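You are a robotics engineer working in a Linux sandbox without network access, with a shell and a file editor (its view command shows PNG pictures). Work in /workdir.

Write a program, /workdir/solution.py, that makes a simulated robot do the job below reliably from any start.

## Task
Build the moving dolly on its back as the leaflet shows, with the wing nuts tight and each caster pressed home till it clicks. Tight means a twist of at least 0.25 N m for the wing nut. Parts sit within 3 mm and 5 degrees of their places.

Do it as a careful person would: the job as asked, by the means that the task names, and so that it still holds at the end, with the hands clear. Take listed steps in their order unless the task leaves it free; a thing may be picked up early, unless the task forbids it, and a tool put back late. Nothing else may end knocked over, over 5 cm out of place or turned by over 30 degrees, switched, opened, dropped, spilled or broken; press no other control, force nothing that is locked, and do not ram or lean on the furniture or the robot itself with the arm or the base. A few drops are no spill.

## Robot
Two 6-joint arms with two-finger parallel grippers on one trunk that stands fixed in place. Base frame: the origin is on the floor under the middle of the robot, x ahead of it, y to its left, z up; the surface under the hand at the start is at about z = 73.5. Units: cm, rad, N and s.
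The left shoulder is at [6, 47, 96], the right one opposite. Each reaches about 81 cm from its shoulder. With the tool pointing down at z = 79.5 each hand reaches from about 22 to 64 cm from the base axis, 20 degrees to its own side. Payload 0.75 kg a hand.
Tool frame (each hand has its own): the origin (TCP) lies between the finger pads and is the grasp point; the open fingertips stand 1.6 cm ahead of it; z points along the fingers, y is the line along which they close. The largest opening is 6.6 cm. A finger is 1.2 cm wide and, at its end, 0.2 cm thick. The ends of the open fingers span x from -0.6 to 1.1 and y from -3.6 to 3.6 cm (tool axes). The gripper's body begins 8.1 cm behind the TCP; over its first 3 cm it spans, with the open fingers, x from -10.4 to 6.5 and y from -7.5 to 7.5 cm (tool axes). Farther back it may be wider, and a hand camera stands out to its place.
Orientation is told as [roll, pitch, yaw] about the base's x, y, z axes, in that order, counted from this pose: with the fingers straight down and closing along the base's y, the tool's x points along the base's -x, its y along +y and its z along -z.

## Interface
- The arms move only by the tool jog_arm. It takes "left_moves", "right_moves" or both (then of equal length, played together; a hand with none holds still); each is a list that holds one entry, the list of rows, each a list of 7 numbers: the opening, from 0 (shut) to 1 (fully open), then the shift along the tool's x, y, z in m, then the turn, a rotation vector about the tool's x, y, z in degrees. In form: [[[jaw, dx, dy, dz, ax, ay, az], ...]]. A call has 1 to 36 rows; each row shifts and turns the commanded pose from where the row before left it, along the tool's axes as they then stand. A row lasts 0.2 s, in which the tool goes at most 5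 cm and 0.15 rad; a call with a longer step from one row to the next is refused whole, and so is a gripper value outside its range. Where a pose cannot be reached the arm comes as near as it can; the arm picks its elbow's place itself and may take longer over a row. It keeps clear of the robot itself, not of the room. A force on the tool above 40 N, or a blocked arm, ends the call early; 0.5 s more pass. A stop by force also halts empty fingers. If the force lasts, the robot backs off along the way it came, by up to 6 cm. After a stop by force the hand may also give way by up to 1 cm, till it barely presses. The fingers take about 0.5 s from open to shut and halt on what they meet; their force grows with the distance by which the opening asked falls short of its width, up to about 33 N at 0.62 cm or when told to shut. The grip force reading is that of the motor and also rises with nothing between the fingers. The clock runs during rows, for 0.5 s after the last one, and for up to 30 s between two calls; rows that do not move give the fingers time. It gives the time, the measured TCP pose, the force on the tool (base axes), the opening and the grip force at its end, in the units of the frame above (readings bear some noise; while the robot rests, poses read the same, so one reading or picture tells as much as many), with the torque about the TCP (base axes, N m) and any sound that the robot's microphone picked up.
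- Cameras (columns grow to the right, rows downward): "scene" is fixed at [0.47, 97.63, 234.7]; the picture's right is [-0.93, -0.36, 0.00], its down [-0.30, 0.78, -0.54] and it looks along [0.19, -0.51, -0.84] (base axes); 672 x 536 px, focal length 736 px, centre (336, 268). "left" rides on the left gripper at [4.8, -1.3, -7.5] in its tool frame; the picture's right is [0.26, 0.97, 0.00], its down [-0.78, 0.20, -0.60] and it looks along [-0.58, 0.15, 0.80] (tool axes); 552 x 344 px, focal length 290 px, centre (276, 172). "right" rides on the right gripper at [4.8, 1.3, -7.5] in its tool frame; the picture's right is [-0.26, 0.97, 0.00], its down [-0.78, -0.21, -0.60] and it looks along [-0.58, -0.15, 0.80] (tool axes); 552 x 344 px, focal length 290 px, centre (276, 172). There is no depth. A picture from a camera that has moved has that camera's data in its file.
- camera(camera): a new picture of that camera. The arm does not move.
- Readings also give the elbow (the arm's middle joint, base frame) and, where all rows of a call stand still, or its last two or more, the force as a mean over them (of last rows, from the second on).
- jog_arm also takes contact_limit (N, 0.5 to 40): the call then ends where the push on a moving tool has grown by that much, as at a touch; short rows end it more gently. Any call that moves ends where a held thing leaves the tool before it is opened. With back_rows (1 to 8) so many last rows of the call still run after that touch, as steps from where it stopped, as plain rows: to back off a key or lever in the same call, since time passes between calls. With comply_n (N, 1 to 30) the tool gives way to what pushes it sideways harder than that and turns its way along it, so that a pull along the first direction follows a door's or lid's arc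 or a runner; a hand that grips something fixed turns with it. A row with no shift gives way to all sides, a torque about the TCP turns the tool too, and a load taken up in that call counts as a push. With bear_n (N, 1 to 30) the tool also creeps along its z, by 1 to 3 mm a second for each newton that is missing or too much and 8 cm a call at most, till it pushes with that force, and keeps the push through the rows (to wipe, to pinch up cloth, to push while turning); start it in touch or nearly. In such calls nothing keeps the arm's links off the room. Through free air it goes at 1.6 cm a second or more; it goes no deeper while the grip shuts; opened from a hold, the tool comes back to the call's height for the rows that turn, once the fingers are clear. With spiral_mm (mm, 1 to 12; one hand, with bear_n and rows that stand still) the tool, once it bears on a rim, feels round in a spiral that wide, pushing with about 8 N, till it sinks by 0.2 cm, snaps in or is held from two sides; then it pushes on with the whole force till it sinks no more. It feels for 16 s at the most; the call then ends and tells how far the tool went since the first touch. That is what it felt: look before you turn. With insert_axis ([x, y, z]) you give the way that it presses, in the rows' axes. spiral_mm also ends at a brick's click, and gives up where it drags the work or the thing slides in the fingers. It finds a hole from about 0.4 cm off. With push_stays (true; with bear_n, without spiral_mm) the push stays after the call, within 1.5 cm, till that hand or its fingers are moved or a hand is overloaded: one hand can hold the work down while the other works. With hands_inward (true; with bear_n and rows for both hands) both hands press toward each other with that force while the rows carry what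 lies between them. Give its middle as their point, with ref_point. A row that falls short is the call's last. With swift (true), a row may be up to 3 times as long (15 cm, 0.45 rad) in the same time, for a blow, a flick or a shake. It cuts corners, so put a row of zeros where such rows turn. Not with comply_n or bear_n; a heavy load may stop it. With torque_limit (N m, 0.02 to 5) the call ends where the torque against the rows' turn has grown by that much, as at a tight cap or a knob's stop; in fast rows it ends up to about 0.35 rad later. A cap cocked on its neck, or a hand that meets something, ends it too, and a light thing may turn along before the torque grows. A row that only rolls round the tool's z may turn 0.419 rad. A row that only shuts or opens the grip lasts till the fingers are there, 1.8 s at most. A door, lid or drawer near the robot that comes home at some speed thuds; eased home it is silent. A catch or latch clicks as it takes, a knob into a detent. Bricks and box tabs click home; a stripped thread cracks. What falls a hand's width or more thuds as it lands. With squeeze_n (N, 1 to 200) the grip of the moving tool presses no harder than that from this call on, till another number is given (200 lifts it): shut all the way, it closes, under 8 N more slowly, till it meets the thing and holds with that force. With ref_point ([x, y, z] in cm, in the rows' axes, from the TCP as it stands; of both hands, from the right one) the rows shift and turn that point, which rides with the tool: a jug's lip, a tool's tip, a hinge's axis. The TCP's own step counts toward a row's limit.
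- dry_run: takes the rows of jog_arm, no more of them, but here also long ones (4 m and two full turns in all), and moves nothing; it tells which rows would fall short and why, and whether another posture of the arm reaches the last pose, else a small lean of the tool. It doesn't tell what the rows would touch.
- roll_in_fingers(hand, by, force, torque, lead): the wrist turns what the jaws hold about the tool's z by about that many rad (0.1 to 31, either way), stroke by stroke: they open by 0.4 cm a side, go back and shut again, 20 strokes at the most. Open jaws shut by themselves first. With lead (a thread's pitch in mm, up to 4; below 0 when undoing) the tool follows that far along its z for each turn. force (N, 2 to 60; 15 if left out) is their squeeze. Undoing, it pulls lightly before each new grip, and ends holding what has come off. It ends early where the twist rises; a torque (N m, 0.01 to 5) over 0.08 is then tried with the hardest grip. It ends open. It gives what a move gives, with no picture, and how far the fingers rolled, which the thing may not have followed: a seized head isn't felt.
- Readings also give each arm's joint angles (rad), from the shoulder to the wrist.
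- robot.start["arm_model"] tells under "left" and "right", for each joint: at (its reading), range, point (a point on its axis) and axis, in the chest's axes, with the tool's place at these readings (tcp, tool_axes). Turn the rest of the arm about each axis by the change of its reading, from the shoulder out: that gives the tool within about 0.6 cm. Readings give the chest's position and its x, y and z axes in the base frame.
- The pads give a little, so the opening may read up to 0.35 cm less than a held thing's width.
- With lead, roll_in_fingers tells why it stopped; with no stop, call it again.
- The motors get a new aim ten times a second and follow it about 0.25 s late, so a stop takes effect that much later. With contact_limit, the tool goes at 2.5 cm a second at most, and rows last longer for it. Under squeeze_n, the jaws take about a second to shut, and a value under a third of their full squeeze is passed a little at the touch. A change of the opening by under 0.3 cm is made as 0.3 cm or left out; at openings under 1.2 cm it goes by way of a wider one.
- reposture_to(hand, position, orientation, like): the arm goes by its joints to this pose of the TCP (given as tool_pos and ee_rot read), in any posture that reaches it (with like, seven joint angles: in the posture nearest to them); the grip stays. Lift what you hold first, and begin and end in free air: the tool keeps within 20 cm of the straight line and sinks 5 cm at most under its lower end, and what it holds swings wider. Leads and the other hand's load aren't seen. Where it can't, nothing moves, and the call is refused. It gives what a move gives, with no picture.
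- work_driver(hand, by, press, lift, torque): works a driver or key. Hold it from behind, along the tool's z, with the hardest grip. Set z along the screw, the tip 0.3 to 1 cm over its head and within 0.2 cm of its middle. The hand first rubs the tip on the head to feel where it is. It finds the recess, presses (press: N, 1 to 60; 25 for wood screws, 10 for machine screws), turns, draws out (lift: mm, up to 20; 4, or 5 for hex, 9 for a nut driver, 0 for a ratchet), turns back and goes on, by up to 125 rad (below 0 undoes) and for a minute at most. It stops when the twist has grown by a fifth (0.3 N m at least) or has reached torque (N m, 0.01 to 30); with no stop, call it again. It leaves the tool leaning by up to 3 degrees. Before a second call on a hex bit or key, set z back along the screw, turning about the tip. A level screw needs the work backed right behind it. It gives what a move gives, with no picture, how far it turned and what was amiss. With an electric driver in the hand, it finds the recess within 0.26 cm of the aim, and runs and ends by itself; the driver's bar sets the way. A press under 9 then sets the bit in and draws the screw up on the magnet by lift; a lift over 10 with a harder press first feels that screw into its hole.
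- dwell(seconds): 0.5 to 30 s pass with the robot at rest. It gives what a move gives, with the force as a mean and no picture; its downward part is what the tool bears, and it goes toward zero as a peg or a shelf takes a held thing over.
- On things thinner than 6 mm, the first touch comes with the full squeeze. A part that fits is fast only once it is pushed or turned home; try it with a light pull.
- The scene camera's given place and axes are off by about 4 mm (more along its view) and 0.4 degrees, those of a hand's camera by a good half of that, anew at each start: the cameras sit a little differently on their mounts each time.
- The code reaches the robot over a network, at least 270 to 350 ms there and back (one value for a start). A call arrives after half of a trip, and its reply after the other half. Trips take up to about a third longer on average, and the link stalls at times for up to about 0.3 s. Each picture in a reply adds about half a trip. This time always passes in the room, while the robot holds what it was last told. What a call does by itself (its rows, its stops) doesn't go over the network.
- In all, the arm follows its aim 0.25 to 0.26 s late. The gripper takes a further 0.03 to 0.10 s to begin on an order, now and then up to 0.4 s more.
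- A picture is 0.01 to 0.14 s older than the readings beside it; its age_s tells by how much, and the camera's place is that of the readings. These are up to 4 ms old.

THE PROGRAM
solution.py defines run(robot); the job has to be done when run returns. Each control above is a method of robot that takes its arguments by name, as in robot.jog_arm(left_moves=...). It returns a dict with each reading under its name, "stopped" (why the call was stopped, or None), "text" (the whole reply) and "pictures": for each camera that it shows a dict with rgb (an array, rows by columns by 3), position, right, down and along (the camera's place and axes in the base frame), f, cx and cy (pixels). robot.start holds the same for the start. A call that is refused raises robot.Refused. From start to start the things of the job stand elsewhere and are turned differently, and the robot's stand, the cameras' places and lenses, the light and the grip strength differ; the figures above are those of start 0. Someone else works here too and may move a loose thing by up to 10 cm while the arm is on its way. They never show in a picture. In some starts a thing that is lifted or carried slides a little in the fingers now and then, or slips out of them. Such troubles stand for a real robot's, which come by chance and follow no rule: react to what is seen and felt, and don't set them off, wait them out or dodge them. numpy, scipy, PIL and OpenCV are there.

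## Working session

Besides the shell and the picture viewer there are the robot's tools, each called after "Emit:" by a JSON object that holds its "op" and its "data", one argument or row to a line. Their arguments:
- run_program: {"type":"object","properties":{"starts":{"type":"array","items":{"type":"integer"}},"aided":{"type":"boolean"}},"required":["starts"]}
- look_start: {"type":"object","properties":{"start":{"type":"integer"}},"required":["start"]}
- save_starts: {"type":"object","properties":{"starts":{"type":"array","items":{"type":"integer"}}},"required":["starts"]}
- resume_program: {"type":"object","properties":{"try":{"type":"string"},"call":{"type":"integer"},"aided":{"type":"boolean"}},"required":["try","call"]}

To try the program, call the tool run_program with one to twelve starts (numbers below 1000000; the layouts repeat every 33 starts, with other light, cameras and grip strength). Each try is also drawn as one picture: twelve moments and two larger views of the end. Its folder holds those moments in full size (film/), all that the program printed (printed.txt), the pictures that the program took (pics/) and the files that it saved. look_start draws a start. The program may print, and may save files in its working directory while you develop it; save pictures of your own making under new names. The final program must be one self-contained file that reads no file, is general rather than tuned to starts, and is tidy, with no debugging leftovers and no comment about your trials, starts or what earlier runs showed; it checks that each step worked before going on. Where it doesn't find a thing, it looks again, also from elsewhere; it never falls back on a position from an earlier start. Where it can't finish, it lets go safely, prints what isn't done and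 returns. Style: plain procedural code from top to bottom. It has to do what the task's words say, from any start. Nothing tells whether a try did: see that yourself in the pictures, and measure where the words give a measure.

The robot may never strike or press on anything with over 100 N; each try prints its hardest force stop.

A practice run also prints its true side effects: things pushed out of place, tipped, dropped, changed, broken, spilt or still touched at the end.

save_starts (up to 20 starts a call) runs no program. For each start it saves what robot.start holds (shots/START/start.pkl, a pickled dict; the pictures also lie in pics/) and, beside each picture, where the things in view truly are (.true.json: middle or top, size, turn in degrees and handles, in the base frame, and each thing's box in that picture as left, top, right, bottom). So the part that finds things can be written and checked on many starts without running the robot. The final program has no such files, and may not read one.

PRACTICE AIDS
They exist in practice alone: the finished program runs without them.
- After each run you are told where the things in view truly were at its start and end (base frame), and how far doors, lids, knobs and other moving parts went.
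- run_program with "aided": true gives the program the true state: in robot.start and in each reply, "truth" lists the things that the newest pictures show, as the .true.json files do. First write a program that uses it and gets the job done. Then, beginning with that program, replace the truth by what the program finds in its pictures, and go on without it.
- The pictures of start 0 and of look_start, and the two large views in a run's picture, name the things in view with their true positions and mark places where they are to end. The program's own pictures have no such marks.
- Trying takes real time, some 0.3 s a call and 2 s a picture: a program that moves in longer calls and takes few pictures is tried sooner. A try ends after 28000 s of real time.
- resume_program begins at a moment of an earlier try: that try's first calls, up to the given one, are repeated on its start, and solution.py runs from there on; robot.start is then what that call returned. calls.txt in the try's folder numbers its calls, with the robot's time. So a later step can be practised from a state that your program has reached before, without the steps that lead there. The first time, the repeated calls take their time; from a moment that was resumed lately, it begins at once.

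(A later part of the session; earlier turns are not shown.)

```bash
cd /workdir; cat src/p8_skills.py
```

```text
# ---------------------------------------------------------------- keeping track of the work

def swivels(kind, turns):
    """Turns of a part about its round axes, which leave much of its outline as it is."""
    turns = np.r_[turns, np.negative(turns)]
    return dict(nut=[*rz(turns)], caster=[*rz(turns), *(shift(*WHEEL) @ ry(turns) @ inv(shift(*WHEEL)))]).get(kind, [])


def refit(thing, view, slack):
    """Fits a loose thing anew, from near where it was."""
    trial = fit_loose(view, thing, slack)
    if trial['match'] < 0.72:
        trial = max([trial] + [fit_loose(view, dict(thing, T=thing['T'] @ T), slack) for T in swivels(thing['kind'], (0.3, 0.6, 1.0))], key=merit)
    trace_view('refit', view, trial)  # DEV
    trace('moved', six_of(inv(thing['T']) @ trial['T']))  # DEV
    if matches(trial):
        thing['T'] = trial['T']
    return matches(trial)


def refit_grip(hand, view, slack=1.0):
    """Fits how the part lies in the fingers, with more slack where it seems to have slid or turned."""
    thing, trials = held_by(hand), []
    for scale, T in [(slack, np.eye(4))] + [(1, T) for T in swivels(thing['kind'], (0.2, 0.45))] + [(2, np.eye(4)), (4, np.eye(4))]:
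        trial = dict(thing, T=view['tool'] @ thing['grip'] @ T)
        spread = scale * np.array([0.2, 0.06 + 0.06 / scale, 0.15, 0.03, 0.08, 0.03])
        fit([view], [trial], others_than(thing), [([trial], view['tool'] @ shift(*PINCH), spread)], (int(24 * scale), 8, 4, 2.5))
        trial['drawn'] = STATE.get('drawn')  # DEV
        trials.append(trial)
        if trials[0]['match'] > 0.76:
            break
    best = max(trials, key=merit)
    STATE['drawn'] = best['drawn']  # DEV
    trace_view('grip', view, best)  # DEV
    trace('slid', len(trials), six_of(TO_PINCH @ inv(view['tool']) @ best['T'] @ inv(thing['grip']) @ shift(*PINCH)).round(2).tolist())  # DEV
    if matches(best):
        thing.update(grip=inv(view['tool']) @ best['T'], T=best['T'])
    return matches(best)


def fit_assembly(view, deck, slack):
    """Copies of the deck and its wooden and rubber parts, fitted as one from the given pose of the deck."""
    trials = [dict(t, T=deck if t['seat'] is None else deck @ t['seat']) for t in assembly() if t['kind'] not in ('nut', 'caster')]
    pivot = shift(*view['tool'][:2, 3], TABLE_Z + 3)
    fit([view], trials, others_than(*trials), [(trials, pivot, [slack, slack, 0.1, 0.003, 0.003, slack / 25])], (int(40 * slack) + 6, 8, 4))
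    return trials


def match_of(trials):
    """The share of the edges that are found; with hardly any in view, nothing speaks against the poses."""
    return (sum(t['seen'] * t['match'] for t in trials) + 8) / (sum(t['seen'] for t in trials) + 8)


def refit_assembly(view, slack=0.3, least=0):
    """Fits the assembly as a whole, then each part within its play. False where the view doesn't bear it out."""
    level_assembly()
    tries = [fit_assembly(view, STATE['deck']['T'], slack)]
    if match_of(tries[0]) < 0.6:
        tries.append(fit_assembly(view, STATE['deck']['T'], 1.3))
    trials = max(tries, key=lambda trials: sum(map(merit, trials)))
    freedoms = [([t], t['T'], [PLAY_IN_SEAT[t['kind']]] * 2 + [0.02, 0.001, 0.001, PLAY_IN_SEAT[t['kind']] / 7]) for t in trials[1:]]
    fit([view], trials, others_than(*trials), freedoms + [(trials, trials[0]['T'], [0.1, 0.1, 0.05, 0.001, 0.001, 0.004])], (7, 4, 2.5))
    trace_view('assembly', view, *trials)  # DEV
    trace('deck moved', six_of(inv(STATE['deck']['T']) @ trials[0]['T']).round(3).tolist())  # DEV
    if match_of(trials) < 0.6 or sum(t['seen'] for t in trials) < least:
        return False
    move_assembly(trials[0]['T'])
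    for thing in assembly():
        thing['T'] = next((t['T'] for t in trials if t['name'] is thing['name']), thing['T'])
    return True


def stand_back(hand, point, distance=18):
    """Raises the hand to where its camera has the point well in view."""
    heading = yaw_of(tool_of(hand) @ DOWN)
    poses = np.array([viewpoint(hand, point, distance + more, heading + turn, tilt) for more in (0, 4)
                      for turn in np.arange(-6, 7) * 0.4 for tilt in (0, 0.25, -0.25, 0.5, -0.5)])
    q = joints_for(hand, poses)
    cost = abs(q - STATE[hand]['q']) @ [2, 2, 1, 1, 1, 0.6] + 100 * ~in_range(q)
    cost += 100 * (path_gaps(room_for(steep=1), hand, q, FULL_OPEN) < 2)
    return travel(hand, poses[cost.argmin()], None if held_by(hand) else FULL_OPEN)


def find_assembly(hand):
    """Looks for the deck from higher up, where it is not where it was."""
    for distance in (24, 31):
        deck = STATE['deck']['T']
        stand_back(hand, apply(deck, (-5 * SIDE[hand], 0, 3)), distance)
        view = look(hand)
        if refit_assembly(view, 0.6, 25):
            return True
        places = RANDOM.uniform(-1, 1, (200, 3)) * [10, 10, 0.3]
        tries = [fit_assembly(view, deck @ shift(x, y) @ rz(turn), 1.5) for x, y, turn in places]
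        move_assembly(max(tries, key=lambda trials: sum(map(merit, trials)))[0]['T'])
        if refit_assembly(view, 0.6, 25):
            return True
        move_assembly(deck)
    return False


def holds(hand):
    """Whether the fingers still hold their part; if not, it has to be looked for."""
    thing, arm = held_by(hand), STATE[hand]
    if thing and not (arm['grasp'] > 1.5 and abs(arm['width'] - thing['width'] + 0.1) < 0.55):
        trace('LOST', thing['kind'])  # DEV
        forget(thing)
        work_jaws(hand, min(arm['width'] + 1, FULL_OPEN), squeeze_n=200)
        glide(hand, tool_of(hand) @ shift(z=-BACK_OFF))
    return held_by(hand) is not None


# ---------------------------------------------------------------- taking and setting down

SQUEEZE = dict(spine=200, rail=200, nut=200, ring=4, caster=200)


def take(move):
    """Picks a thing up as planned. False where it lies otherwise than the plan had it, or doesn't come along."""
    thing, hand, opening = move['thing'], move['hand'], move['opening']
    grasp, planned = move['grasp'] @ rolled(move['roll']), thing['T']
    take_turn(hand)
    if not travel(hand, planned @ grasp @ shift(z=-BACK_OFF), FULL_OPEN):
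        return False
    view = look(hand)
    take_in(view)
    if not any(t is thing for t in STATE['things']) or not refit(thing, view, 0.5):
        forget(thing)
        return False
    if apart(thing['T'] @ grasp, planned @ grasp) > 2 or np.isinf(pose_costs(room_for(thing), hand, thing['T'] @ grasp, opening, -0.1)):
        trace('REPLAN')  # DEV
        return False
    glide(hand, thing['T'] @ grasp @ shift(z=-2.6), opening=opening)
    if not refit(thing, look(hand), 0.2):
        forget(thing)
        return False
    nudge(hand, thing['T'] @ grasp @ shift(z=-1.3))
    settle(hand, thing['T'] @ grasp @ shift(z=-1.3), across=0.2, height=0.6, tries=2)
    nudge(hand, thing['T'] @ grasp)
    if not settle(hand, thing['T'] @ grasp, across=0.15, height=0.17, tries=3):
        glide(hand, tool_of(hand) @ shift(z=-BACK_OFF))
        return False
    work_jaws(hand, 0, squeeze_n=SQUEEZE[thing['kind']])
    grip = rolled(move['roll']) @ inv(tool_of(hand)) @ thing['T']
    thing.update(held=hand, width=move['width'], grip=shift(y=-(grip @ move['grasp'] @ inv(TO_PINCH))[1, 3]) @ grip)
    if not holds(hand):
        return False
    glide(hand, shift(z=BACK_OFF) @ tool_of(hand))
    if holds(hand) and not refit_grip(hand, look(hand)):
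        glide(hand, shift(z=0.2 - BACK_OFF) @ tool_of(hand))
        let_go(hand)
        forget(thing)
    return holds(hand)


def let_go(hand):
    thing = held_by(hand)
    thing['held'] = None
    work_jaws(hand, min(thing['width'] + 1.0, FULL_OPEN), squeeze_n=200)
    glide(hand, tool_of(hand) @ shift(z=-BACK_OFF))


def set_down(hand, place=None):
    """Lays the held part down at the given place or, where the grip doesn't allow that, at another."""
    thing, room = held_by(hand), room_for()
    kind, costs = thing['kind'], np.array([np.inf])
    for places in ([] if place is None else [place[None]]) + [spare_places(room, kind)[0]]:
        places = (places[:, None] @ ALIKE[kind]).reshape(-1, 4, 4)
        costs = pose_costs(room, hand, places @ inv(thing['grip']), min(thing['width'] + 0.8, FULL_OPEN), -0.1)
        if np.isfinite(costs.min()):
            break
    else:
        return lower_here(hand)
    place = places[costs.argmin()]
    travel(hand, shift(z=3) @ place @ inv(thing['grip']))
    if not holds(hand):
        return
    refit_grip(hand, look(hand))
    T = place @ inv(thing['grip'])
    glide(hand, shift(z=1) @ T)
    for height in (0.1, 0):
        if tool_of(hand)[2, 3] > T[2, 3] + 0.25 and pressing(hand) < 5:
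            nudge(hand, shift(z=height) @ T)
    if holds(hand):
        thing['T'] = shift(*thing['T'][:2, 3] - place[:2, 3]) @ place
        let_go(hand)
        if not refit(thing, look(hand), 0.4):
            forget(thing)


def lower_here(hand):
    """Lets the held part down onto whatever is under it, in whatever attitude it has."""
    thing = held_by(hand)
    points = apply(thing['T'], CLOUDS[thing['kind']])
    glide(hand, shift(z=0.1 - (points[:, 2] - room_for()['tops'][cells_of(points)]).min()) @ tool_of(hand), 0.5)
    let_go(hand)
    forget(thing)


def set_fingertips(thing, point, by=(0, 0, 0)):
    """Brings shut fingertips to a point by a thing, leaning so that they can go on by so much. Returns the hand."""
    leans = (ALL_ROUND[:, None] @ ry(np.radians([0, 12, -12, 24, -24, 36, -36])) @ DOWN @ shift(-0.3, 0, -1.59)).reshape(-1, 4, 4)
    fixed = thing['seat'] is not None or thing is STATE['deck']
    tools, before, after = shift(*apply(thing['T'], point)) @ leans, room_for(), room_for(*assembly() if fixed else [thing])
    costs = np.array([pose_costs(before, hand, tools, 0) + pose_costs(after, hand, shift(*by) @ tools, 0) for hand in SIDE])
    h, k = np.unravel_index(costs.argmin(), costs.shape)
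    hand = list(SIDE)[h]
    trace('tips', hand, costs.min(), np.degrees(PI - lean_of(leans[k])))  # DEV
    if np.isinf(costs.min()):
        return None
    take_turn(hand)
    travel(hand, tools[k] @ shift(z=-BACK_OFF), FULL_OPEN)
    if not (refit_assembly(look(hand), 0.5) if fixed else refit(thing, look(hand), 0.5)):
        return None
    T = shift(*apply(thing['T'], point)) @ leans[k]
    work_jaws(hand, 0)
    glide(hand, T @ shift(z=-1.2))
    nudge(hand, T)
    settle(hand, T, across=0.2, tries=2)
    return hand


def slide(thing, point, by, force=0):
    """Slides a thing by so much along the table, with fingertips beside it or, given a force, on its top."""
    hand = set_fingertips(thing, point, by)
    if hand:
        if force:
            stroke(hand, (0, 0, -0.5), force)
        stroke(hand, by, force)
        ease(hand)
        glide(hand, tool_of(hand) @ shift(z=-BACK_OFF))
        work_jaws(hand, FULL_OPEN)
    return hand


def shift_deck(distance):
    """Pushes the deck away by its near edge, or draws it closer by the seated spine."""
    deck = STATE['deck']
    way = deck['T'][:3, 1] * np.sign(distance)
    hand = slide(deck, (0, -13.7, 0.8) if distance > 0 else (0, 2.7, DECK_TOP + 0.6), way * (abs(distance) + 0.9))
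    if hand:
        move_assembly(shift(*way * abs(distance)) @ deck['T'])
        find_assembly(hand)


def free_spine(spine):
    """Draws the spine out from under the robot's platform, after making room for that where the deck is in the way."""
    wanted = np.clip(23.5 - spine['T'][0, 3], 1.5, 6)
    gap = -apply(inv(STATE['deck']['T']), spine['T'][:3, 3])[1] - 14
    if gap < wanted + 1.5 and not STATE['deck shifted']:
        STATE['deck shifted'] = True
        shift_deck(min(wanted + 2 - gap, 3.3))
        gap = -apply(inv(STATE['deck']['T']), spine['T'][:3, 3])[1] - 14
    by = np.array([np.clip(gap - 2, 1, wanted), 0, 0])
    hand = slide(spine, (0, 0.5 * np.sign(spine['T'][0, 1]), 1.3), by, 9)
    if hand:
        spine['T'] = shift(*by * 0.7) @ spine['T']
        stand_back(hand, spine['T'][:3, 3], 24)
        if not refit(spine, look(hand), 1.5):
            forget(spine)


# ---------------------------------------------------------------- seating parts

# How far over its seat a part first meets what it goes on, and the point of it that has to line up.
ENTRY = dict(spine=PEG_TOP - DECK_TOP, rail=STUD_TOP - DECK_TOP, nut=STUD_TOP - DECK_TOP - RAIL_TOP, ring=BOSS_TOP - RAIL_TOP,
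             caster=STEM - COLLAR)
MATING = dict(spine=(0, 0, -0.8), rail=(0, 0, 0), nut=(0, 0, 0), ring=(0, 0, -0.7), caster=(0, 0, -STEM))
# How low a part has to be brought before it is let go.
LOW_ENOUGH = dict(spine=0.3, rail=0.4, ring=0.3, caster=0.85)
# A part that seems no farther than this from its place is on its pins; one that isn't lies much farther off.
NEAR_ENOUGH = dict(spine=0.65, rail=0.6, nut=0.35, ring=0.8, caster=0.8)
PLAY_IN_SEAT = dict(spine=0.04, rail=0.1, ring=0.1)


def off_seat(thing, seat):
    return six_of(inv(seat_at(thing['kind'], seat)) @ thing['T'])


def astray(thing, seat):
    """How far the farthest point of a part is from its place; a round part may be turned as it likes."""
    off, points = inv(seat_at(thing['kind'], seat)) @ thing['T'], CLOUDS[thing['kind']]
    if ALIKE_IN_SEAT[thing['kind']] is ALL_ROUND:
        off = off @ rz(-yaw_of(off))
    return np.linalg.norm(apply(off, points) - points, axis=1).max()


def over_seat(thing, seat, height):
    """The tool's pose that has the held part so high over its seat, and the point of the tool that has to be there."""
    return shift(z=height) @ seat_at(thing['kind'], seat) @ inv(thing['grip']), apply(thing['grip'], MATING[thing['kind']])


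def line_up(hand, seat):
    """Brings the held part just over its seat. Returns the seat, turned as the part is to sit in it, or None."""
    thing = held_by(hand)
    kind = thing['kind']
    seats = seat @ ALIKE_IN_SEAT[kind]
    tools = seat_at(kind, seat) @ ALIKE_IN_SEAT[kind] @ inv(thing['grip'])
    costs = pose_costs(room_for(), hand, tools, min(thing['width'] + 0.8, FULL_OPEN), -0.2)
    if kind == 'nut':
        costs += 3 * abs(joints_for(hand, tools)[:, 5] - 2.3 * SIDE[hand])
    trace('seat cost', costs.min().round(1))  # DEV
    seat = seats[costs.argmin()]
    if np.isinf(costs.min()) or not travel(hand, over_seat(thing, seat, ENTRY[kind] + 3)[0]):
        return None
    for height, slack in ((1.5, 0.5), (0.7, 0.15), (0.7, 0.1)):
        if not holds(hand):
            return None
        view = look(hand)
        if not refit_grip(hand, view, slack * 2):
            return None
        if not refit_assembly(view, slack):
            find_assembly(hand)
            return None
        T, point = over_seat(thing, seat, ENTRY[kind] + height)
        if height < 1 and np.linalg.norm(six_of(inv(T) @ tool_of(hand))[3:] * [1, 1, 1.5]) < 0.02:
            nudge(hand, T, point)
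            break
        glide(hand, T, 0.7)
    for height in (0.5, 0.35, 0.25):
        if np.hypot(*(apply(tool_of(hand), point) - apply(T, point))[:2]) > 0.07:
            nudge(hand, over_seat(thing, seat, ENTRY[kind] + height)[0], point)
    return seat if holds(hand) else None


def pressing(hand):
    """How hard the tool presses down beyond what friction reads as."""
    return STATE[hand]['force'][2] + load_of(hand) - 3.0


def feel_round(hand):
    down = tool_of(hand)[:3, :3].T @ [0, 0, -1]
    send(hand, np.zeros((3, 6)), bear_n=6, spiral_mm=5, insert_axis=down.tolist())


def wiggle(hand):
    """Circles and twists the held part a little, to free it where it binds."""
    order, angles = STATE[hand]['order'], np.arange(17) * PI / 4
    size = np.sin(np.linspace(0, PI, 17)) ** 0.5
    poses = shift(0.2 * size * np.cos(angles), 0.2 * size * np.sin(angles)) @ level_at(order) @ rz(0.035 * size * np.sin(1.5 * angles))
    poses = poses @ inv(level_at(order)) @ order
    send(hand, six_of(inv(poses[:-1]) @ poses[1:]), touching=True)


def lower_in(hand, seat):
    """Lowers the held part onto its pins, feeling for them where it rests on their ends, and looks whether it is down."""
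    thing = held_by(hand)
    entry, low = ENTRY[thing['kind']], LOW_ENOUGH[thing['kind']]
    nudge(hand, *over_seat(thing, seat, entry - 0.4), 0.2, touching=True)
    remedies = [feel_round, wiggle]
    for _ in range(12):
        height = off_seat(thing, seat)[2]
        trace('lower', off_seat(thing, seat).round(3).tolist(), round(pressing(hand), 1))  # DEV
        if not holds(hand):
            return False
        if height < low:
            break
        if pressing(hand) < 4:
            shove(hand, np.array([0, 0, -min(height, 0.35 if height > entry - 0.5 else 0.9)]), 0.3, touching=True)
        elif remedies:
            remedies.pop(0 if height > entry - 0.45 else -1)(hand)
        else:
            break
    view = look(hand)
    refit_grip(hand, view)
    refit_assembly(view, 0.3)
    trace('down', off_seat(thing, seat).round(3).tolist(), round(astray(thing, seat), 2))  # DEV
    return astray(thing, seat) < low + 0.5


def press_till_click(hand):
    for force in range(11, 52, 5):
        if STATE['clicked'] or pressing(hand) > 27 or not stroke(hand, (0, 0, 0), force):
            break
    ease(hand)


def inspect(hand, thing, seat):
    """Looks how a part that was let go sits, and counts it to the assembly if it is in its place."""
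    released = thing['T']
    thing['T'] = seat_at(thing['kind'], seat)
    stand_back(hand, thing['T'][:3, 3])
    view = look(hand)
    if not refit_assembly(view, 0.3) and find_assembly(hand):
        view = look(hand)
    home = seat_at(thing['kind'], seat)
    if ALIKE_IN_SEAT[thing['kind']] is ALL_ROUND:
        home = home @ rz(yaw_of(inv(home) @ released))
    trials = [fit_loose(view, dict(thing, T=home), 0.1, 0.2 if thing['kind'] in ('nut', 'caster') else 0.01, 0.01),
              fit_loose(view, dict(thing, T=released), 0.4, 0.1, 0.08)]
    best = max(trials, key=lambda t: t['match'] + 0.05 * (t is trials[0]))
    for t in trials:  # DEV
        trace('inspect', off_seat(t, seat).round(3).tolist(), '%.2f/%.0f astray %.2f' % (t['match'], t['seen'], astray(t, seat)))  # DEV
    trace_view('inspect', view, trials[-1])  # DEV
    thing['T'] = best['T']
    if not matches(best):
        forget(thing)
    elif astray(best, seat) < NEAR_ENOUGH[thing['kind']]:
        thing['seat'] = seat
    return thing['seat'] is not None


# ---------------------------------------------------------------- screwing a wing nut down

PITCH, TIGHT = 0.125, 0.45
# The openings that clear and that catch the wings, the angle at which the fingers meet these, and the run-up.
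WIDE, NARROW, CATCH, RUN_UP = 5.8, 2.7, 1.0, 0.75


def wrist_roll(hand):
    return -SIDE[hand] * STATE[hand]['q'][5]


def start_nut(hand, seat):
    """Sets the held nut on its stud and gives it the first turn. Returns how high it should stand."""
    nut = held_by(hand)
    nudge(hand, *over_seat(nut, seat, ENTRY['nut'] - 0.15), 0.15, touching=True)
    for _ in range(4):
        trace('lower', off_seat(nut, seat).round(3).tolist(), round(pressing(hand), 1))  # DEV
        if pressing(hand) > 2.5:
            break
        shove(hand, np.array([0, 0, -0.2]), 0.1, touching=True)
    roll(hand, min(PI + 0.6, 2.9 - wrist_roll(hand)), 0.25, touching=True)
    trace('started', off_seat(nut, seat).round(3).tolist(), round(pressing(hand), 1))  # DEV
    nut['held'] = None
    ease(hand)
    work_jaws(hand, WIDE)


def nut_height(hand, nut, seat):
    """How high the nut stands on its stud by a fresh look, or None where it isn't on it."""
    view = look(hand)
    refit_assembly(view, 0.3)
    stud = seat_at('nut', seat)
    nut['T'] = shift(*stud[:2, 3], stud[2, 3] + off_seat(nut, seat)[2].clip(0, ENTRY['nut'])) @ rz(yaw_of(nut['T']))
    best = max((fit_loose(view, dict(nut, T=nut['T'] @ rz(turn)), 0.08, 0.15, 0.02) for turn in (0, 0.3, -0.3)), key=merit)
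    trace_view('nut', view, best)  # DEV
    trace('nut', six_of(inv(nut['T']) @ best['T']).round(3).tolist(), 'height %.2f' % off_seat(best, seat)[2])  # DEV
    return off_seat(best, seat)[2] if matches(best) else None


def centre_on(hand, seat):
    """Sets the open fingers upright round the stud, at the height of the wings."""
    T = shift(z=2.94) @ level_at(seat_at('nut', seat)) @ rz(yaw_of(tool_of(hand) @ DOWN)) @ DOWN
    if lean_of(tool_of(hand) @ DOWN) > 0.05:
        glide(hand, T, 0.5)
    if apart(tool_of(hand), T) > 0.22:
        settle(hand, T, across=0.15, height=0.2, tries=2)
        ease(hand)


def tighten(hand):
    """Turns on in small steps while the twist rises."""
    for _ in range(9):
        if abs(STATE[hand]['torque'][2]) > TIGHT or wrist_roll(hand) > 3.0:
            break
        roll(hand, 0.035, touching=True)
    return abs(STATE[hand]['torque'][2]) > TIGHT


def screw_down(hand, nut, seat):
    """Pushes the wings round with the parted fingers, half a turn a stroke, till the nut is tight."""
    height, tight = ENTRY['nut'] - PITCH / 2, False
    for count in range(22):
        if count % 3 == 0 and nut_height(hand, nut, seat) is None:
            break
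        centre_on(hand, seat)
        wings = yaw_of(inv(tool_of(hand)) @ nut['T'])
        roll(hand, (wrist_roll(hand) + wings + CATCH - RUN_UP + 2.9) % PI - 2.9 - wrist_roll(hand), opening=WIDE)
        begun = wrist_roll(hand)
        reply = roll(hand, min(PI + RUN_UP, 2.7 - begun), 0.4 if height > 0.24 else 0.085, opening=NARROW, torque_limit=0.15, touching=True)
        tight = bool(reply['stopped']) and tighten(hand)
        height -= (wrist_roll(hand) - begun - RUN_UP) / (2 * PI) * PITCH
        nut['T'] = shift(z=max(height, 0)) @ level_at(seat_at('nut', seat)) @ rz(yaw_of(tool_of(hand) @ rz(-CATCH)))
        trace('stroke', count, 'height %.2f' % height, tight)  # DEV
        roll(hand, -0.3, 0.15, touching=True)
        work_jaws(hand, WIDE)
        if tight:
            break
    glide(hand, shift(z=BACK_OFF) @ tool_of(hand))
    return tight
```

```bash
cd /workdir; cat src/p9_job.py
```

```text
# ---------------------------------------------------------------- the job

NAMES = dict(spine='spine', rail='rails', nut='wing nuts', ring='bumper rings', caster='casters')


def search(kind):
    """Looks for a missing part, first round the spot where one was missed, then all over the table."""
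    def found():
        return len(all_of(kind)) >= COUNT[kind]

    x, y = STATE['missed']
    for reach in (5, 14):
        if not found():
            survey('left' if y > STATE['deck']['T'][1, 3] else 'right', patch(x - reach, x + reach, y - reach, y + reach), found)
    survey_table(found)


def put_in(hand, seat):
    """Takes the held part to its seat and makes it fast there. True once it is seen to sit."""
    thing = held_by(hand)
    kind, turned = thing['kind'], None
    STATE['clicked'] = False
    for _ in range(4):
        turned = line_up(hand, seat)
        if turned is not None and (kind == 'nut' or lower_in(hand, turned)):
            break
        if not holds(hand):
            return False
        if turned is not None:
            trace('RETRY')  # DEV
            ease(hand)
            glide(hand, shift(z=ENTRY[kind] + 2 - off_seat(thing, turned)[2]) @ tool_of(hand), 0.7)
        if not holds(hand):
            return False
    else:
        set_down(hand)
        return False
    trace_state('%s%d in' % (kind, len(assembly())))  # DEV
    if kind == 'nut':
        start_nut(hand, turned)
        if not screw_down(hand, thing, turned):
            forget(thing)
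            return False
    else:
        if kind == 'caster':
            press_till_click(hand)
        let_go(hand)
    return inspect(hand, thing, turned) and (kind != 'caster' or press_wheel(thing))


def press_wheel(caster):
    """Presses on the wheel of a caster that hasn't clicked yet."""
    for _ in range(3):
        hand = None if STATE['clicked'] else set_fingertips(caster, np.add(WHEEL, (0, 0, 3.0)))
        if hand:
            stroke(hand, (0, 0, -0.5), 5)
            press_till_click(hand)
            glide(hand, tool_of(hand) @ shift(z=-BACK_OFF))
    if not STATE['clicked']:
        STATE['doubts'].append('a caster was pressed hard but not heard to click')
    return True


def mount(kind, seat):
    """Gets a part into a seat, with a fresh look and a new plan after each mishap."""
    mishaps = 0
    for _ in range(20):
        if len(all_of(kind)) < COUNT[kind]:
            search(kind)
        things = [t for t in loose(kind) if (abs(apply(inv(STATE['deck']['T']), t['T'][:3, 3]))[:2] < (20, 13.5)).all()] or loose(kind)
        move = best_move(things, seat, min(mishaps, 4)) if things else None
        if move:  # DEV
            trace('PLAN', kind, move['thing']['T'][:3, 3], move['hand'], 'cost %.1f width %.1f roll %.2f lean %.0f' % (move['cost'], move['width'], move['roll'], np.degrees(PI - lean_of(move['thing']['T'] @ move['grasp']))), None if move['place'] is None else move['place'][:3, 3])  # DEV
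        if move and np.isfinite(move['cost']):
            if not take(move):
                mishaps += 1
            elif move['place'] is not None:
                set_down(move['hand'], move['place'])
            elif put_in(move['hand'], seat):
                return True
            else:
                mishaps += 1
        else:
            mishaps += 2
            if things and kind == 'spine':
                free_spine(things[0])
            elif things:
                forget(things[0])
        if mishaps:  # DEV
            trace('MISHAPS', mishaps)  # DEV
        if mishaps > 10:
            break
    return False


def bring_studs_in_reach():
    """Draws the deck a little closer where a hand could not stand upright over each stud."""
    room = room_of([], 3)
    if max(seat_costs(room, 'nut', seat).min() for seat in seats_of('nut')) > 2:
        shift_deck(-3.3)


def wake(robot):
    STATE.update(robot=robot, things=[], white={}, clicked=False, doubts=[], missed=(45, -35))
    STATE['robot'] = Counted(robot)  # DEV
    STATE['deck shifted'] = False
    for hand in SIDE:
        STATE[hand] = dict(errors=np.zeros(15), opening=FULL_OPEN, parked=False)
    take_reading(robot.start)
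    for hand in SIDE:
        arm, way = STATE[hand], felt_way(hand)
        arm.update(way=way, order=order_for(hand, arm['q'], way), mount=find_mount(hand, robot.start['pictures'][hand]))


def get_ready():
    sights = []
    if not (find_deck() and calibrate('right', sights) and calibrate('left', sights)):
        return False
    survey_table()
    survey_table(all_found)
    trace_state('surveyed')  # DEV
    return True


def build():
    """Mounts the parts in the leaflet's order. False where one of them can't be mounted."""
    for kind in STEPS:
        for seat in seats_of(kind):
            if any(t['kind'] == kind and apart(t['seat'], seat) < 1 for t in assembly()[1:]):  # DEV
                continue  # DEV
            if not mount(kind, seat):
                return False
            if kind == 'spine':
                bring_studs_in_reach()
            trace_state('done%d' % (len(assembly()) - 1))  # DEV
    return True


def clear_away():
    """Sets down whatever is still held and takes the hands up to their own sides."""
    for hand in SIDE:
        if held_by(hand):
            set_down(hand)
        park(hand)


def look_over():
    """A last look at each end of the dolly, from well clear of it."""
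    for hand in SIDE:
        stand_back(hand, apply(STATE['deck']['T'], (-STUD_X * SIDE[hand], 0, 5)), 33)
        if not refit_assembly(look(hand), 0.6, 25):
            STATE['doubts'].append('the %s end does not look as it should' % hand)


def report():
    seated = [t['kind'] for t in STATE['things'] if t['seat'] is not None]
    undone = ['%d of the %d %s not mounted' % (COUNT[k] - seated.count(k), COUNT[k], NAMES[k]) for k in STEPS if seated.count(k) < COUNT[k]]
    print('Not done: ' + '; '.join(undone + STATE['doubts']) if undone or STATE['doubts'] else 'The dolly is built.')


def run(robot):
    wake(robot)
    built = False
    try:
        built = get_ready() and build()
    except robot.Refused as refusal:
        STATE['doubts'].append('a move was refused (%s)' % refusal)
    clear_away()
    if built:
        look_over()
    report()
```

```bash
cd /workdir; cat src/p5_moves.py
```

```text
# ---------------------------------------------------------------- moving the arms

FULL_OPEN = 6.6
WEIGHT = dict(spine=1.8, rail=2.3, nut=0.1, ring=0.3, caster=1.2)
PLAY = np.array([2.0, 5.5, 3.4, 2.6, 2.5, 2.6]) / 1000
GIVE = np.array([2.2, 2.2, 2.2, 10, 10, 10]) / 1000
SHOWS_FRICTION = np.array([False, True, True, True, True, False])


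def take_reading(reply):
    for hand in SIDE:
        told = frame(Rotation.from_euler('xyz', reply[hand + '_ee_rot']).as_matrix(), reply[hand + '_tool_pos']) @ DOWN
        STATE[hand].update(q=inverse(hand, told), width=reply[hand + '_width'], grasp=reply[hand + '_grasp_force'],
                           force=np.array(reply[hand + '_force']), torque=np.array(reply[hand + '_wrist_torque']))
    for thing in STATE['things']:
        if thing['held']:
            thing['T'] = tool_of(thing['held']) @ thing['grip']


def held_by(hand):
    return next((thing for thing in STATE['things'] if thing['held'] == hand), None)


def load_of(hand):
    return WEIGHT[held_by(hand)['kind']] if held_by(hand) else 0.0


def slack_of(hand, q):
    """How far each joint sags under gravity, and the play that friction leaves it to either side of that."""
    links, load = chain(hand, q), load_of(hand)
    elbow, wrist, tool = (((links[k] - links[0])[..., :3, 3] * links[0][..., :3, 0]).sum(-1) for k in (2, 3, 5))
    outer, sag = 0.328 * (wrist - elbow) + 0.246 * (tool - wrist), np.zeros(np.shape(q))
    sag[..., 1] = (0.447 * elbow + outer + 0.04 * load * tool) / 1000
    sag[..., 2] = (0.86 * outer + 0.04 * load * (tool - elbow)) / 1000
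    return sag, PLAY + sag * [0, 0.43, 0.29, 0, 0, 0]


def felt_way(hand):
    """Where each joint stands in its play, by the motors' torques: from -1 to 1 in free air, beyond that in touch."""
    arm = STATE[hand]
    links, (sag, play) = chain(hand, arm['q']), slack_of(hand, arm['q'])
    wrist, tool, lift = links[3][:3, 3], links[5][:3, 3], [0, 0, load_of(hand)]
    torque = np.array([(T[:3, 2] * SIDE[hand] if k in (0, 3, 5) else -T[:3, 1]) @
                       (arm['torque'] + (np.cross(wrist - T[:3, 3], arm['force']) + np.cross(tool - T[:3, 3], lift)) / 100)
                       for k, T in enumerate(links)]) + sag * [0, 29, 15, 0, 0, 0]
    friction = np.array([0.5, 0.31 + 66 * sag[1], 0.66, 0.07, 0.16, 0.08])
    way = (torque / friction).clip(-1, 1)
    return np.where(SHOWS_FRICTION | (abs(way) == 1), way + (torque - way * friction) * GIVE / play, 0)


def order_for(hand, q, way):
    sag, play = slack_of(hand, q)
    return forward(hand, q - sag + play * way)


def rest_for(hand, orders):
    """Where the joints come to rest in free air on a straight move to each of these orders."""
    q, asked = STATE[hand]['q'], inverse(hand, orders)
    sag, play = slack_of(hand, asked)
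    return q.clip(asked + sag - play, asked + sag + play)


def send(hand, steps, opening=None, touching=False, **options):
    """Plays steps (shift and rotation vector in the tool's axes), then works out what the motors now aim at."""
    arm = STATE[hand]
    if opening is not None:
        arm['opening'] = float(np.clip(opening, 0, FULL_OPEN))
    for first in range(0, len(steps), 36):
        some, before = np.array(steps[first:first + 36], float), arm['q']
        rows = np.c_[np.full(len(some), arm['opening'] / FULL_OPEN), some[:, :3] / 100, np.degrees(some[:, 3:])]
        reply = STATE['robot'].jog_arm(**{hand + '_moves': [rows.tolist()]}, **options)
        take_reading(reply)
        STATE['clicked'] |= any(word in reply['text'].partition('heard:')[2] for word in ('snap', 'click'))
        reply['short'] = 'out of reach' in reply['text']
        for step in some:
            arm['order'] = arm['order'] @ motion(step)
        expected = rest_for(hand, arm['order'])  # DEV
        if reply['stopped'] or reply['short']:
            break
    (sag, play), felt, moved = slack_of(hand, arm['q']), felt_way(hand), arm['q'] - before
    way = (inverse(hand, arm['order']) + sag - arm['q']) / play
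    if reply['stopped'] or reply['short'] or 'bear_n' in options:
        way = felt
    elif not touching:
        trust = SHOWS_FRICTION * (1.0 if abs(moved[:5]).max() > 0.15 else 0.5)
        way = (1 - trust) * way.clip(-1, 1) + trust * felt.clip(-1, 1)
        way = np.where((abs(moved) > 0.003) & (abs(moved) < 0.15) & (way * moved > 0), np.sign(moved), way)
    arm.update(way=way, order=order_for(hand, arm['q'], way))
    trace_reply(hand, reply, expected, felt)  # DEV
    return reply


def went_through(reply):
    return not (reply['stopped'] or reply['short'])


def steps_between(A, B, step=4.5):
    six = six_of(inv(A) @ B)
    n = int(max(np.linalg.norm(six[:3]) / step, np.linalg.norm(six[3:]) / 0.14)) + 1
    poses = np.array([A @ motion(six * k / n) for k in range(n + 1)])
    return list(six_of(inv(poses[:-1]) @ poses[1:]))


def drive(hand, path, opening=None, **options):
    """Runs the joints along a path, leading each by its sag and play."""
    arm = STATE[hand]
    q, way, order, steps = arm['q'], arm['way'].clip(-1, 1), arm['order'], []
    for target in path:
        way, q = np.clip(way + (target - q) / 0.0015, -1, 1), target
        steps += steps_between(order, order_for(hand, q, way))
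        order = order_for(hand, q, way)
    return send(hand, steps, opening, **options)


def glide(hand, T, step=1.5, **options):
    """Takes the tool to T in a straight line; False where that is out of reach or the call was stopped."""
    path = joints_for(hand, line(tool_of(hand), T, step))
    if path[:, 2].min() < 0.3 or path[:, 4].min() < 0.12 or abs(path[:, 5]).max() > 3.04:
        return False
    return went_through(drive(hand, path, **options))


def shove(hand, by, step=0.4, **options):
    """Shifts the order by so much in the base's axes, without turning it."""
    n = int(np.linalg.norm(by) / step) + 1
    return send(hand, [np.r_[by @ STATE[hand]['order'][:3, :3] / n, 0, 0, 0]] * n, **options)


def nudge(hand, T, point=(0, 0, 1), step=0.4, **options):
    """Brings a point of the tool to where T has it by a plain shift, which the arm follows best."""
    goal = apply(T, point)
    best = goal - apply(tool_of(hand), point)
    for spread in (0.6, 0.25, 0.1, 0.04):
        tries = np.vstack([best, best + spread * RANDOM.normal(size=(300, 3))])
        off = apply(tool_at(hand, rest_for(hand, shift(*tries.T) @ STATE[hand]['order'])), point) - goal
        best = tries[(np.linalg.norm(off * [1, 1, 0.5], axis=1) + 0.03 * np.linalg.norm(tries, axis=1)).argmin()]
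    went_through(shove(hand, best, step, **options))
    off = apply(tool_of(hand), point) - goal
    trace('nudged', off)  # DEV
    return off


def settle(hand, T, point=(0, 0, 1), across=0.08, height=0.15, tries=4):
    """Nudges till the point reads close to where T has it."""
    off = apply(tool_of(hand), point) - apply(T, point)
    for _ in range(tries):
        if np.hypot(*off[:2]) < across and abs(off[2]) < height:
            break
        off = nudge(hand, T, point)
    return abs(off).max() < 0.5


def give_under(hand, force):
    """How far the joints give when the fingers press straight down with this force."""
    links = chain(hand, STATE[hand]['q'])
    return GIVE * [(-SIDE[hand] * T[:3, 2] if k in (0, 3, 5) else T[:3, 1]) @ np.cross(links[5][:3, 3] - T[:3, 3], [0, 0, -force / 100])
                   for k, T in enumerate(links)]


def stroke(hand, by, force=0):
    """Moves the tool slowly by so much while it presses down."""
    path = joints_for(hand, line(tool_of(hand), shift(*by) @ tool_of(hand), 0.3))
    return went_through(drive(hand, path + give_under(hand, force), touching=True))


def ease(hand):
    """Takes the strain out of the joints, so that the arm has no reason to creep."""
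    arm = STATE[hand]
    send(hand, steps_between(arm['order'], order_for(hand, arm['q'], 0), 1.5))


def work_jaws(hand, opening, **options):
    return send(hand, np.zeros((2, 6)), opening, **options)


def roll(hand, angle, pace=0.4, **options):
    """Turns the wrist's last joint alone; a positive angle is clockwise, seen from the arm."""
    n = int(abs(angle) / pace) + 1
    return send(hand, [np.zeros(6)] * ('opening' in options) + [[0, 0, 0, 0, 0, angle / n]] * n, **options)


def joint_line(hand, qa, qb):
    tools = forward(hand, np.linspace(qa, qb, 9))
    steps = six_of(inv(tools[:-1]) @ tools[1:])
    n = int(8 * max(np.linalg.norm(steps[:, :3], axis=1).max() / 3.2, np.linalg.norm(steps[:, 3:], axis=1).max() / 0.12)) + 1
    return np.linspace(qa, qb, n + 1)[1:]


def raised(hand, q, z):
    """The arm's joints with the tool at least at height z, drawn in as far as the reach needs."""
    T = tool_at(hand, q)
    inward = unit(np.array([6, 47 * SIDE[hand]]) - T[:2, 3])
    for draw in (0, 1, 2, 4, 6):
        up = joints_for(hand, shift(*(inward * draw), max(z - T[2, 3], 0)) @ T)
        if up[2] > 0.4:
            break
    return up.clip(np.minimum(JOINT_LOW, q), np.maximum(JOINT_HIGH, q))


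def path_gaps(room, hand, path, opening):
    gaps, load = hand_gap(room, hand, path, opening), held_by(hand)
    if load:
        gaps = np.minimum(gaps, gap_at(room, apply(tool_at(hand, path) @ load['grip'], CLOUDS[load['kind']])).min(axis=-1))
    return gaps


def travel(hand, T, opening=None):
    """Takes the tool to T over the things on the table, by the lowest way that leaves room."""
    arm, room = STATE[hand], room_for(steep=1)
    qa, qb = arm['q'], joints_for(hand, T)
    width = max(arm['width'], opening or 0)
    best = (-np.inf, None)
    for z in (0, 82, 84, 86, 89, 92, 96, 101):
        for draw in (0, 0.25, -0.25):
            ua, ub = raised(hand, qa, z), raised(hand, qb, z)
            middle = (ua + ub) / 2 + draw * np.array([0, -1, 1, 0, 0, 0])
            stops = [qa, ua, middle.clip(JOINT_LOW, JOINT_HIGH), ub, qb]
            path = np.vstack([joint_line(hand, a, b) for a, b in zip(stops, stops[1:]) if abs(a - b).max() > 1e-4] + [[qb]])
            fine = np.vstack([[qa], np.linspace(np.vstack([[qa], path[:-1]]), path, 4, axis=1)[:, 1:].reshape(-1, 6)])
            gaps, tools = path_gaps(room, hand, fine, width), tool_at(hand, fine)
            needed = np.minimum(gaps[0] + 0.5 * apart(tools, tools[0]), gaps[-1] + 0.5 * apart(tools, tools[-1])) - 0.4
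            spare = (gaps - np.minimum(needed, 2.2)).min()
            if spare > best[0]:
                best = (spare, path)
            if spare >= 0:
                break
        if spare >= 0:
            break
    trace('travel', hand, z, draw, round(best[0], 2), len(best[1]))  # DEV
    return went_through(drive(hand, best[1], opening))


def park(hand):
    if not STATE[hand]['parked']:
        STATE[hand]['parked'] = travel(hand, shift(27, 52 * SIDE[hand], 100) @ DOWN, FULL_OPEN)


def take_turn(hand):
    """One arm works at a time; the other waits at its own side."""
    park('left' if hand == 'right' else 'right')
    STATE[hand]['parked'] = False
```

```bash
cd /workdir; cat src/p1_geometry.py src/p2_shapes.py
```

```text
"""Builds the moving dolly: spine, two rails, four wing nuts, four bumper rings, four casters.

Lengths are in cm and angles in rad; a pose is a 4 x 4 matrix in the base frame.
"""
from itertools import accumulate

import cv2
import numpy as np
from numpy.linalg import inv
from scipy.optimize import least_squares
from scipy.spatial import ConvexHull, cKDTree
from scipy.spatial.transform import Rotation

PI = np.pi
TABLE_Z = 73.5
SIDE = {'left': 1, 'right': -1}
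RANDOM = np.random.default_rng(0)
STATE = {}


# ---------------------------------------------------------------- poses

def unit(v):
    return v / np.maximum(np.linalg.norm(v, axis=-1, keepdims=True), 1e-9)


def shift(x=0.0, y=0.0, z=0.0):
    x, y, z = np.broadcast_arrays(x, y, z)
    T = np.tile(np.eye(4), x.shape + (1, 1))
    T[..., 0, 3], T[..., 1, 3], T[..., 2, 3] = x, y, z
    return T


def spin(i, j, angle):
    T = np.tile(np.eye(4), np.shape(angle) + (1, 1))
    T[..., i, i] = T[..., j, j] = np.cos(angle)
    T[..., j, i], T[..., i, j] = np.sin(angle), -np.sin(angle)
    return T


def rx(angle):
    return spin(1, 2, angle)


def ry(angle):
    return spin(2, 0, angle)


def rz(angle):
    return spin(0, 1, angle)


HALF_TURNS, ALL_ROUND = rz(np.array([0, PI])), rz(np.arange(24) * PI / 12)


def frame(R, place):
    T = np.eye(4)
    T[:3, :3], T[:3, 3] = R, place
    return T


def apply(T, points):
    points = np.asarray(points, float)
    moved = points @ np.swapaxes(T[..., :3, :3], -1, -2)
    return moved + (T[..., :3, 3] if points.ndim == 1 else T[..., None, :3, 3])


def motion(six):
    """The pose for a shift and a rotation vector."""
    return frame(Rotation.from_rotvec(six[3:]).as_matrix(), six[:3])


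def six_of(T):
    return np.concatenate([T[..., :3, 3], Rotation.from_matrix(T[..., :3, :3]).as_rotvec()], axis=-1)


def level_at(T):
    """The base's axes at the place of T."""
    return shift(*T[:3, 3])


def yaw_of(T):
    return np.arctan2(T[1, 0], T[0, 0])


def lean_of(T):
    return np.arccos(np.clip(T[..., 2, 2], -1, 1))


def apart(A, B):
    return np.linalg.norm(A[..., :3, 3] - B[..., :3, 3], axis=-1)


def line(A, B, step):
    """Poses from A (left out) to B, at most step apart."""
    six = six_of(inv(A) @ B)
    n = int(max(np.linalg.norm(six[:3]) / step, np.linalg.norm(six[3:]) / 0.08)) + 1
    return np.array([A @ motion(six * k / n) for k in range(1, n + 1)])


# ---------------------------------------------------------------- the arms' kinematics

DOWN = ry(PI)
UPPER_ARM, FOREARM, HAND = (5.95, 0, 30), 30, 19.98
JOINT_LOW = np.array([-2.0, -1.5, 0.44, -1.9, 0.25, -2.98])
JOINT_HIGH = np.array([2.0, 1.19, 2.85, 1.9, 2.12, 2.98])


def chain(hand, q):
    """The frames of the six links: two at the shoulder, one at the elbow, two at the wrist, and the tool's."""
    s, q = -SIDE[hand], np.moveaxis(np.asarray(q), -1, 0)
    return list(accumulate([shift(6, 47 * SIDE[hand], 96) @ rz(s * q[0]), ry(q[1]), shift(*UPPER_ARM) @ ry(q[2]),
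                            shift(z=FOREARM) @ rz(s * q[3]), ry(q[4]), rz(s * q[5]) @ shift(z=HAND)], np.matmul))


def forward(hand, q):
    """The tool's pose as the motors tell it."""
    return chain(hand, q)[-1]


def inverse(hand, T):
    """Joint angles with the elbow up and the wrist bent down; out of reach, the elbow comes out straight."""
    s = -SIDE[hand]
    wrist = T[..., :3, 3] - HAND * T[..., :3, 2] - [6, 47 * SIDE[hand], 96]
    waist, out, up = np.arctan2(wrist[..., 1], wrist[..., 0]), np.hypot(wrist[..., 0], wrist[..., 1]), wrist[..., 2]
    upper, crook = np.linalg.norm(UPPER_ARM), np.arctan2(UPPER_ARM[0], UPPER_ARM[2])
    bend = np.arccos(np.clip((out ** 2 + up ** 2 - upper ** 2 - FOREARM ** 2) / (2 * upper * FOREARM), -1, 1))
    shoulder = np.arctan2(out, up) - np.arctan2(FOREARM * np.sin(bend), upper + FOREARM * np.cos(bend)) - crook
    M = ry(-shoulder - bend - crook) @ rz(-waist) @ T
    return np.stack([s * waist, shoulder, bend + crook, s * np.arctan2(M[..., 1, 2], M[..., 0, 2]), lean_of(M),
                     s * np.arctan2(M[..., 2, 1], -M[..., 2, 0])], axis=-1)


def tool_at(hand, q, errors=None):
    """The tool's true pose. The errors are: joint zeros (6), the arm's foot (3), the tool on its flange (6)."""
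    errors = STATE[hand]['errors'] if errors is None else errors
    return shift(*errors[6:9]) @ forward(hand, q + errors[:6]) @ motion(errors[9:])


def joints_for(hand, T):
    errors = STATE[hand]['errors']
    return inverse(hand, shift(*-errors[6:9]) @ T @ inv(motion(errors[9:]))) - errors[:6]


def in_range(q):
    return ((q > JOINT_LOW) & (q < JOINT_HIGH)).all(axis=-1)


def tool_of(hand):
    return tool_at(hand, STATE[hand]['q'])


# ---------------------------------------------------------------- the shapes of things, as convex solids

TABLE, PINE, TEAK, BLUE, RED, STEEL, TYRE, HUB, HOLE, ROBOT, PEG, PAPER = range(12)
# Each material against the table: log brightness, red over green, green over blue.
TINT = np.array([[0, 0, 0], [-.15, .17, .38], [-.75, .38, .42], [-.5, -.5, -.5], [-.8, 1.0, -.05], [-.25, -.03, -.05],
                 [-1.1, -.05, -.08], [-.1, 0, 0], [-1.7, .3, .1], [-1.6, 0, 0], [-.5, .15, .25], [0, 0.02, 0.08]])
NO_POINTS = np.zeros((0, 3))
ON_EDGE = rx(PI / 2)

DECK_TOP, STUD_X, STUD_Y, STUD_TOP, PEG_X, PEG_TOP = 1.8, 16.63, 4.2, 5.25, 8.52, 3.06
RAIL_TOP, BOSS_Y, BOSS_TOP = 2.8, 10.36, 4.2
WHEEL, STEM, COLLAR = (1.43, 0, 3.6), 2.87, 0.25
STAND_TOP, STAND_HOLES = 3.4, (-11.15, -3.7, 3.7, 11.15)
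LEAFLET_HALF, LEAFLET_HEIGHT, LEAFLET_SLOPE = 21.0, 26.6, 0.545
PLATFORM_X, PLATFORM_Z = 17.5, 83.7


def solid(corners, stuff, points=NO_POINTS, ways=NO_POINTS, cone=None):
    """A convex body, with points on its edges and the ways these edges run."""
    planes = ConvexHull(corners).equations
    planes = planes[np.unique(planes.round(4), axis=0, return_index=True)[1]]
    mid = (corners.min(0) + corners.max(0)) / 2
    return dict(corners=corners, planes=planes, stuff=stuff, mid=mid, size=np.linalg.norm(corners - mid, axis=1).max(),
                points=points, ways=ways, cone=cone)


def loft(lower, upper, stuff, T=np.eye(4), gap=0.4):
    lower, upper = apply(T, lower), apply(T, upper)
    points, ways = [], []
    for a, b in [*zip(lower, np.roll(lower, 1, 0)), *zip(upper, np.roll(upper, 1, 0)), *zip(lower, upper)]:
        n = max(1, round(np.linalg.norm(b - a) / gap))
        points += [a + (b - a) * (k + 0.5) / n for k in range(n)]
        ways += [unit(b - a)] * n
    return [solid(np.vstack([lower, upper]), stuff, np.array(points), np.array(ways))]


def prism(corners, z0, z1, stuff, T=np.eye(4), gap=0.4):
    return loft([(*p, z0) for p in corners], [(*p, z1) for p in corners], stuff, T, gap)


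def block(x0, x1, y0, y1, z0, z1, stuff, gap=0.5):
    return prism([(x0, y0), (x1, y0), (x1, y1), (x0, y1)], z0, z1, stuff, gap=gap)


def turned(profile, stuff, T=np.eye(4), n=24):
    """A body of revolution from its (radius, height) profile."""
    around = T @ rz(np.arange(n) * 2 * PI / n)
    solids = []
    for k, ((r0, z0), (r1, z1)) in enumerate(zip(profile, profile[1:])):
        rims = np.vstack([apply(around, [r0, 0, z0]), apply(around, [r1, 0, z1])])
        first = n if k or z1 - z0 < 0.03 else 0
        solids.append(solid(rims, stuff, rims[first:], np.tile(around[:, :3, 1], (2, 1))[first:],
                            (T, r0, z0, r1, z1) if z1 - z0 > 0.1 else None))
    return solids


def spot(x, y, z, radius, stuff=HOLE, n=16):
    return turned([(radius, z - 0.01), (radius, z + 0.01)], stuff, shift(x, y), n)


def deck_shape():
    shape = block(-19, 19, -12.5, 12.5, 0, DECK_TOP, PINE, 0.8)
    clear = shape[0]['points'][:, 2] > 0
    shape[0].update(points=shape[0]['points'][clear], ways=shape[0]['ways'][clear])
    for x in (-1, 1):
        shape += turned([(0.365, DECK_TOP), (0.365, PEG_TOP - 0.3), (0.28, PEG_TOP)], PEG, shift(x * PEG_X), 12)
        for y in (-1, 1):
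            shape += turned([(0.33, DECK_TOP), (0.33, STUD_TOP)], STEEL, shift(x * STUD_X, y * STUD_Y), 12)
    return shape


def spine_shape():
    shape = block(-18.8, 18.8, -1.5, 1.5, -0.8, 0.8, BLUE)
    return shape + [s for x in (-PEG_X, PEG_X) for z in (-0.8, 0.8) for s in spot(x, 0, z, 0.43)]


def rail_shape():
    shape = (block(-2.29, 2.29, -1.6, 1.6, 1.66, RAIL_TOP, TEAK) + block(-2.29, 2.29, 1.6, 12.52, 0, RAIL_TOP, TEAK)
             + block(-2.29, 2.29, -12.52, -1.6, 0, RAIL_TOP, TEAK))
    for y in (-1, 1):
        shape += spot(0, y * STUD_Y, RAIL_TOP, 0.46)
        shape += turned([(1.11, RAIL_TOP), (1.11, BOSS_TOP - 0.02)], TEAK, shift(0, y * BOSS_Y))
        shape += spot(0, y * BOSS_Y, BOSS_TOP - 0.01, 1.12, STEEL, 24) + spot(0, y * BOSS_Y, BOSS_TOP, 0.53)
    return shape


def nut_shape():
    shape = turned([(1.22, 0), (1.22, 0.19)], STEEL) + turned([(0.86, 0.19), (0.77, 1.2)], STEEL, n=20)
    wing = np.array([(0.75, 0.1), (2.09, 1.19), (2.12, 2.17), (1.72, 2.52), (1.21, 2.31), (0.69, 1.2)])
    for side in (-1, 1):
        shape += prism(wing * [side, 1], -0.17, 0.17, STEEL, ON_EDGE, 0.25)
    return shape + spot(0, 0, 1.2, 0.43) + spot(0, 0, 0, 0.43)


def ring_shape(n=24):
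    wall = [(1.26, 0, -0.7), (2.55, 0, -0.7), (2.8, 0, -0.37), (2.8, 0, 0.37), (2.55, 0, 0.7), (1.26, 0, 0.7)]
    shape = []
    for k in range(n):
        here, there = rz(k * 2 * PI / n), rz((k + 1) * 2 * PI / n)
        shape.append(solid(np.vstack([apply(here, wall), apply(there, wall)]), RED, apply(here, wall),
                           np.tile(here[:3, 1], (len(wall), 1))))
    return shape


def caster_shape():
    axle = shift(*WHEEL) @ ON_EDGE
    shape = turned([(2.1, -0.95), (2.49, -0.58), (2.49, 0.58), (2.1, 0.95)], TYRE, axle, 40)
    shape += turned([(1.62, -0.97), (1.62, 0.97)], HUB, axle, 32)
    shape += turned([(0.3, -STEM), (0.47, 0.3 - STEM), (0.47, 0)], STEEL, n=12)
    shape += turned([(1.68, 0), (1.8, 0.12), (1.8, 0.67), (1.68, 0.79)], STEEL)
    fork = [(-1.22, 0.79), (1.38, 0.79), (2.21, 3.51), (1.9, 4.31), (0.92, 4.28)]
    for side in (-1, 1):
        shape += prism(fork, side * 1.11, side * 1.29, STEEL, ON_EDGE, 0.3)
    return shape


def stand_shape():
    return block(-3, 3, -14, 14, 0, STAND_TOP, PINE, 0.7) + [s for y in STAND_HOLES for s in spot(0, y, STAND_TOP, 0.55)]


def finger_shape(side):
    mirror = np.array([1, side, 1])
    tip = np.array([(-0.19, 0, 1.59), (0.78, 0, 1.59), (0.78, 0.2, 1.59), (-0.19, 0.2, 1.59)])
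    root = np.array([(-2.31, 0.58, -4.3), (1.98, 0.58, -4.3), (1.98, 2.78, -4.3), (-2.31, 2.78, -4.3)])
    shape = loft(root * mirror, tip * mirror, ROBOT, gap=0.15)
    for profile in (((-2.31, -4.3), (2.3, -4.3), (-1.5, -8), (1, -8)),
                    ((2.3, -4.2), (3.1, -4.8), (3.35, -5.3), (3.25, -5.9), (2.7, -6.4), (1, -8), (0, -5))):
        shape.append(solid(np.array([(x, y, z) for x, z in profile for y in (0.7, 2.5)]) * mirror, ROBOT))
    return shape


def leaflet_shape():
    top = LEAFLET_SLOPE * LEAFLET_HEIGHT
    return prism([(0, 0), (0.1, 0), (top + 0.1, LEAFLET_HEIGHT), (top, LEAFLET_HEIGHT)], -LEAFLET_HALF, LEAFLET_HALF, PAPER, ON_EDGE, 1.0)


SHAPES = dict(deck=deck_shape(), spine=spine_shape(), rail=rail_shape(), nut=nut_shape(), ring=ring_shape(),
              caster=caster_shape(), stand=stand_shape(), leaflet=leaflet_shape(), finger=finger_shape(1), thumb=finger_shape(-1),
              link=block(-4.5, 6.5, -5.5, 5.5, -4, 33, ROBOT, 50), palm=block(-10.5, 7, -7.5, 7.5, -22, -4, ROBOT, 50),
              foot=block(-9, 9, -9, 9, -13, 3, ROBOT, 50), platform=block(-20, PLATFORM_X, -60, 60, 76.4, PLATFORM_Z, ROBOT, 200))
CORNERS = {kind: np.vstack([s['corners'] for s in shape]) for kind, shape in SHAPES.items()}
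RADIUS = {kind: np.linalg.norm(corners, axis=1).max() for kind, corners in CORNERS.items()}


def new_thing(kind, T):
    return dict(kind=kind, T=T, seat=None, held=None, name=object())


def fingers_at(tool, width):
    return [new_thing('finger', tool @ shift(0, width / 2)), new_thing('thumb', tool @ shift(0, -width / 2))]


def all_of(kind):
    return [thing for thing in STATE['things'] if thing['kind'] == kind]


def without(things, *gone):
    """The things but for the given ones; a trial copy of a thing stands for the thing itself."""
    return [t for t in things if not any(t['name'] is g['name'] for g in gone)]


def others_than(*gone):
    return without(STATE['things'], *gone)
```

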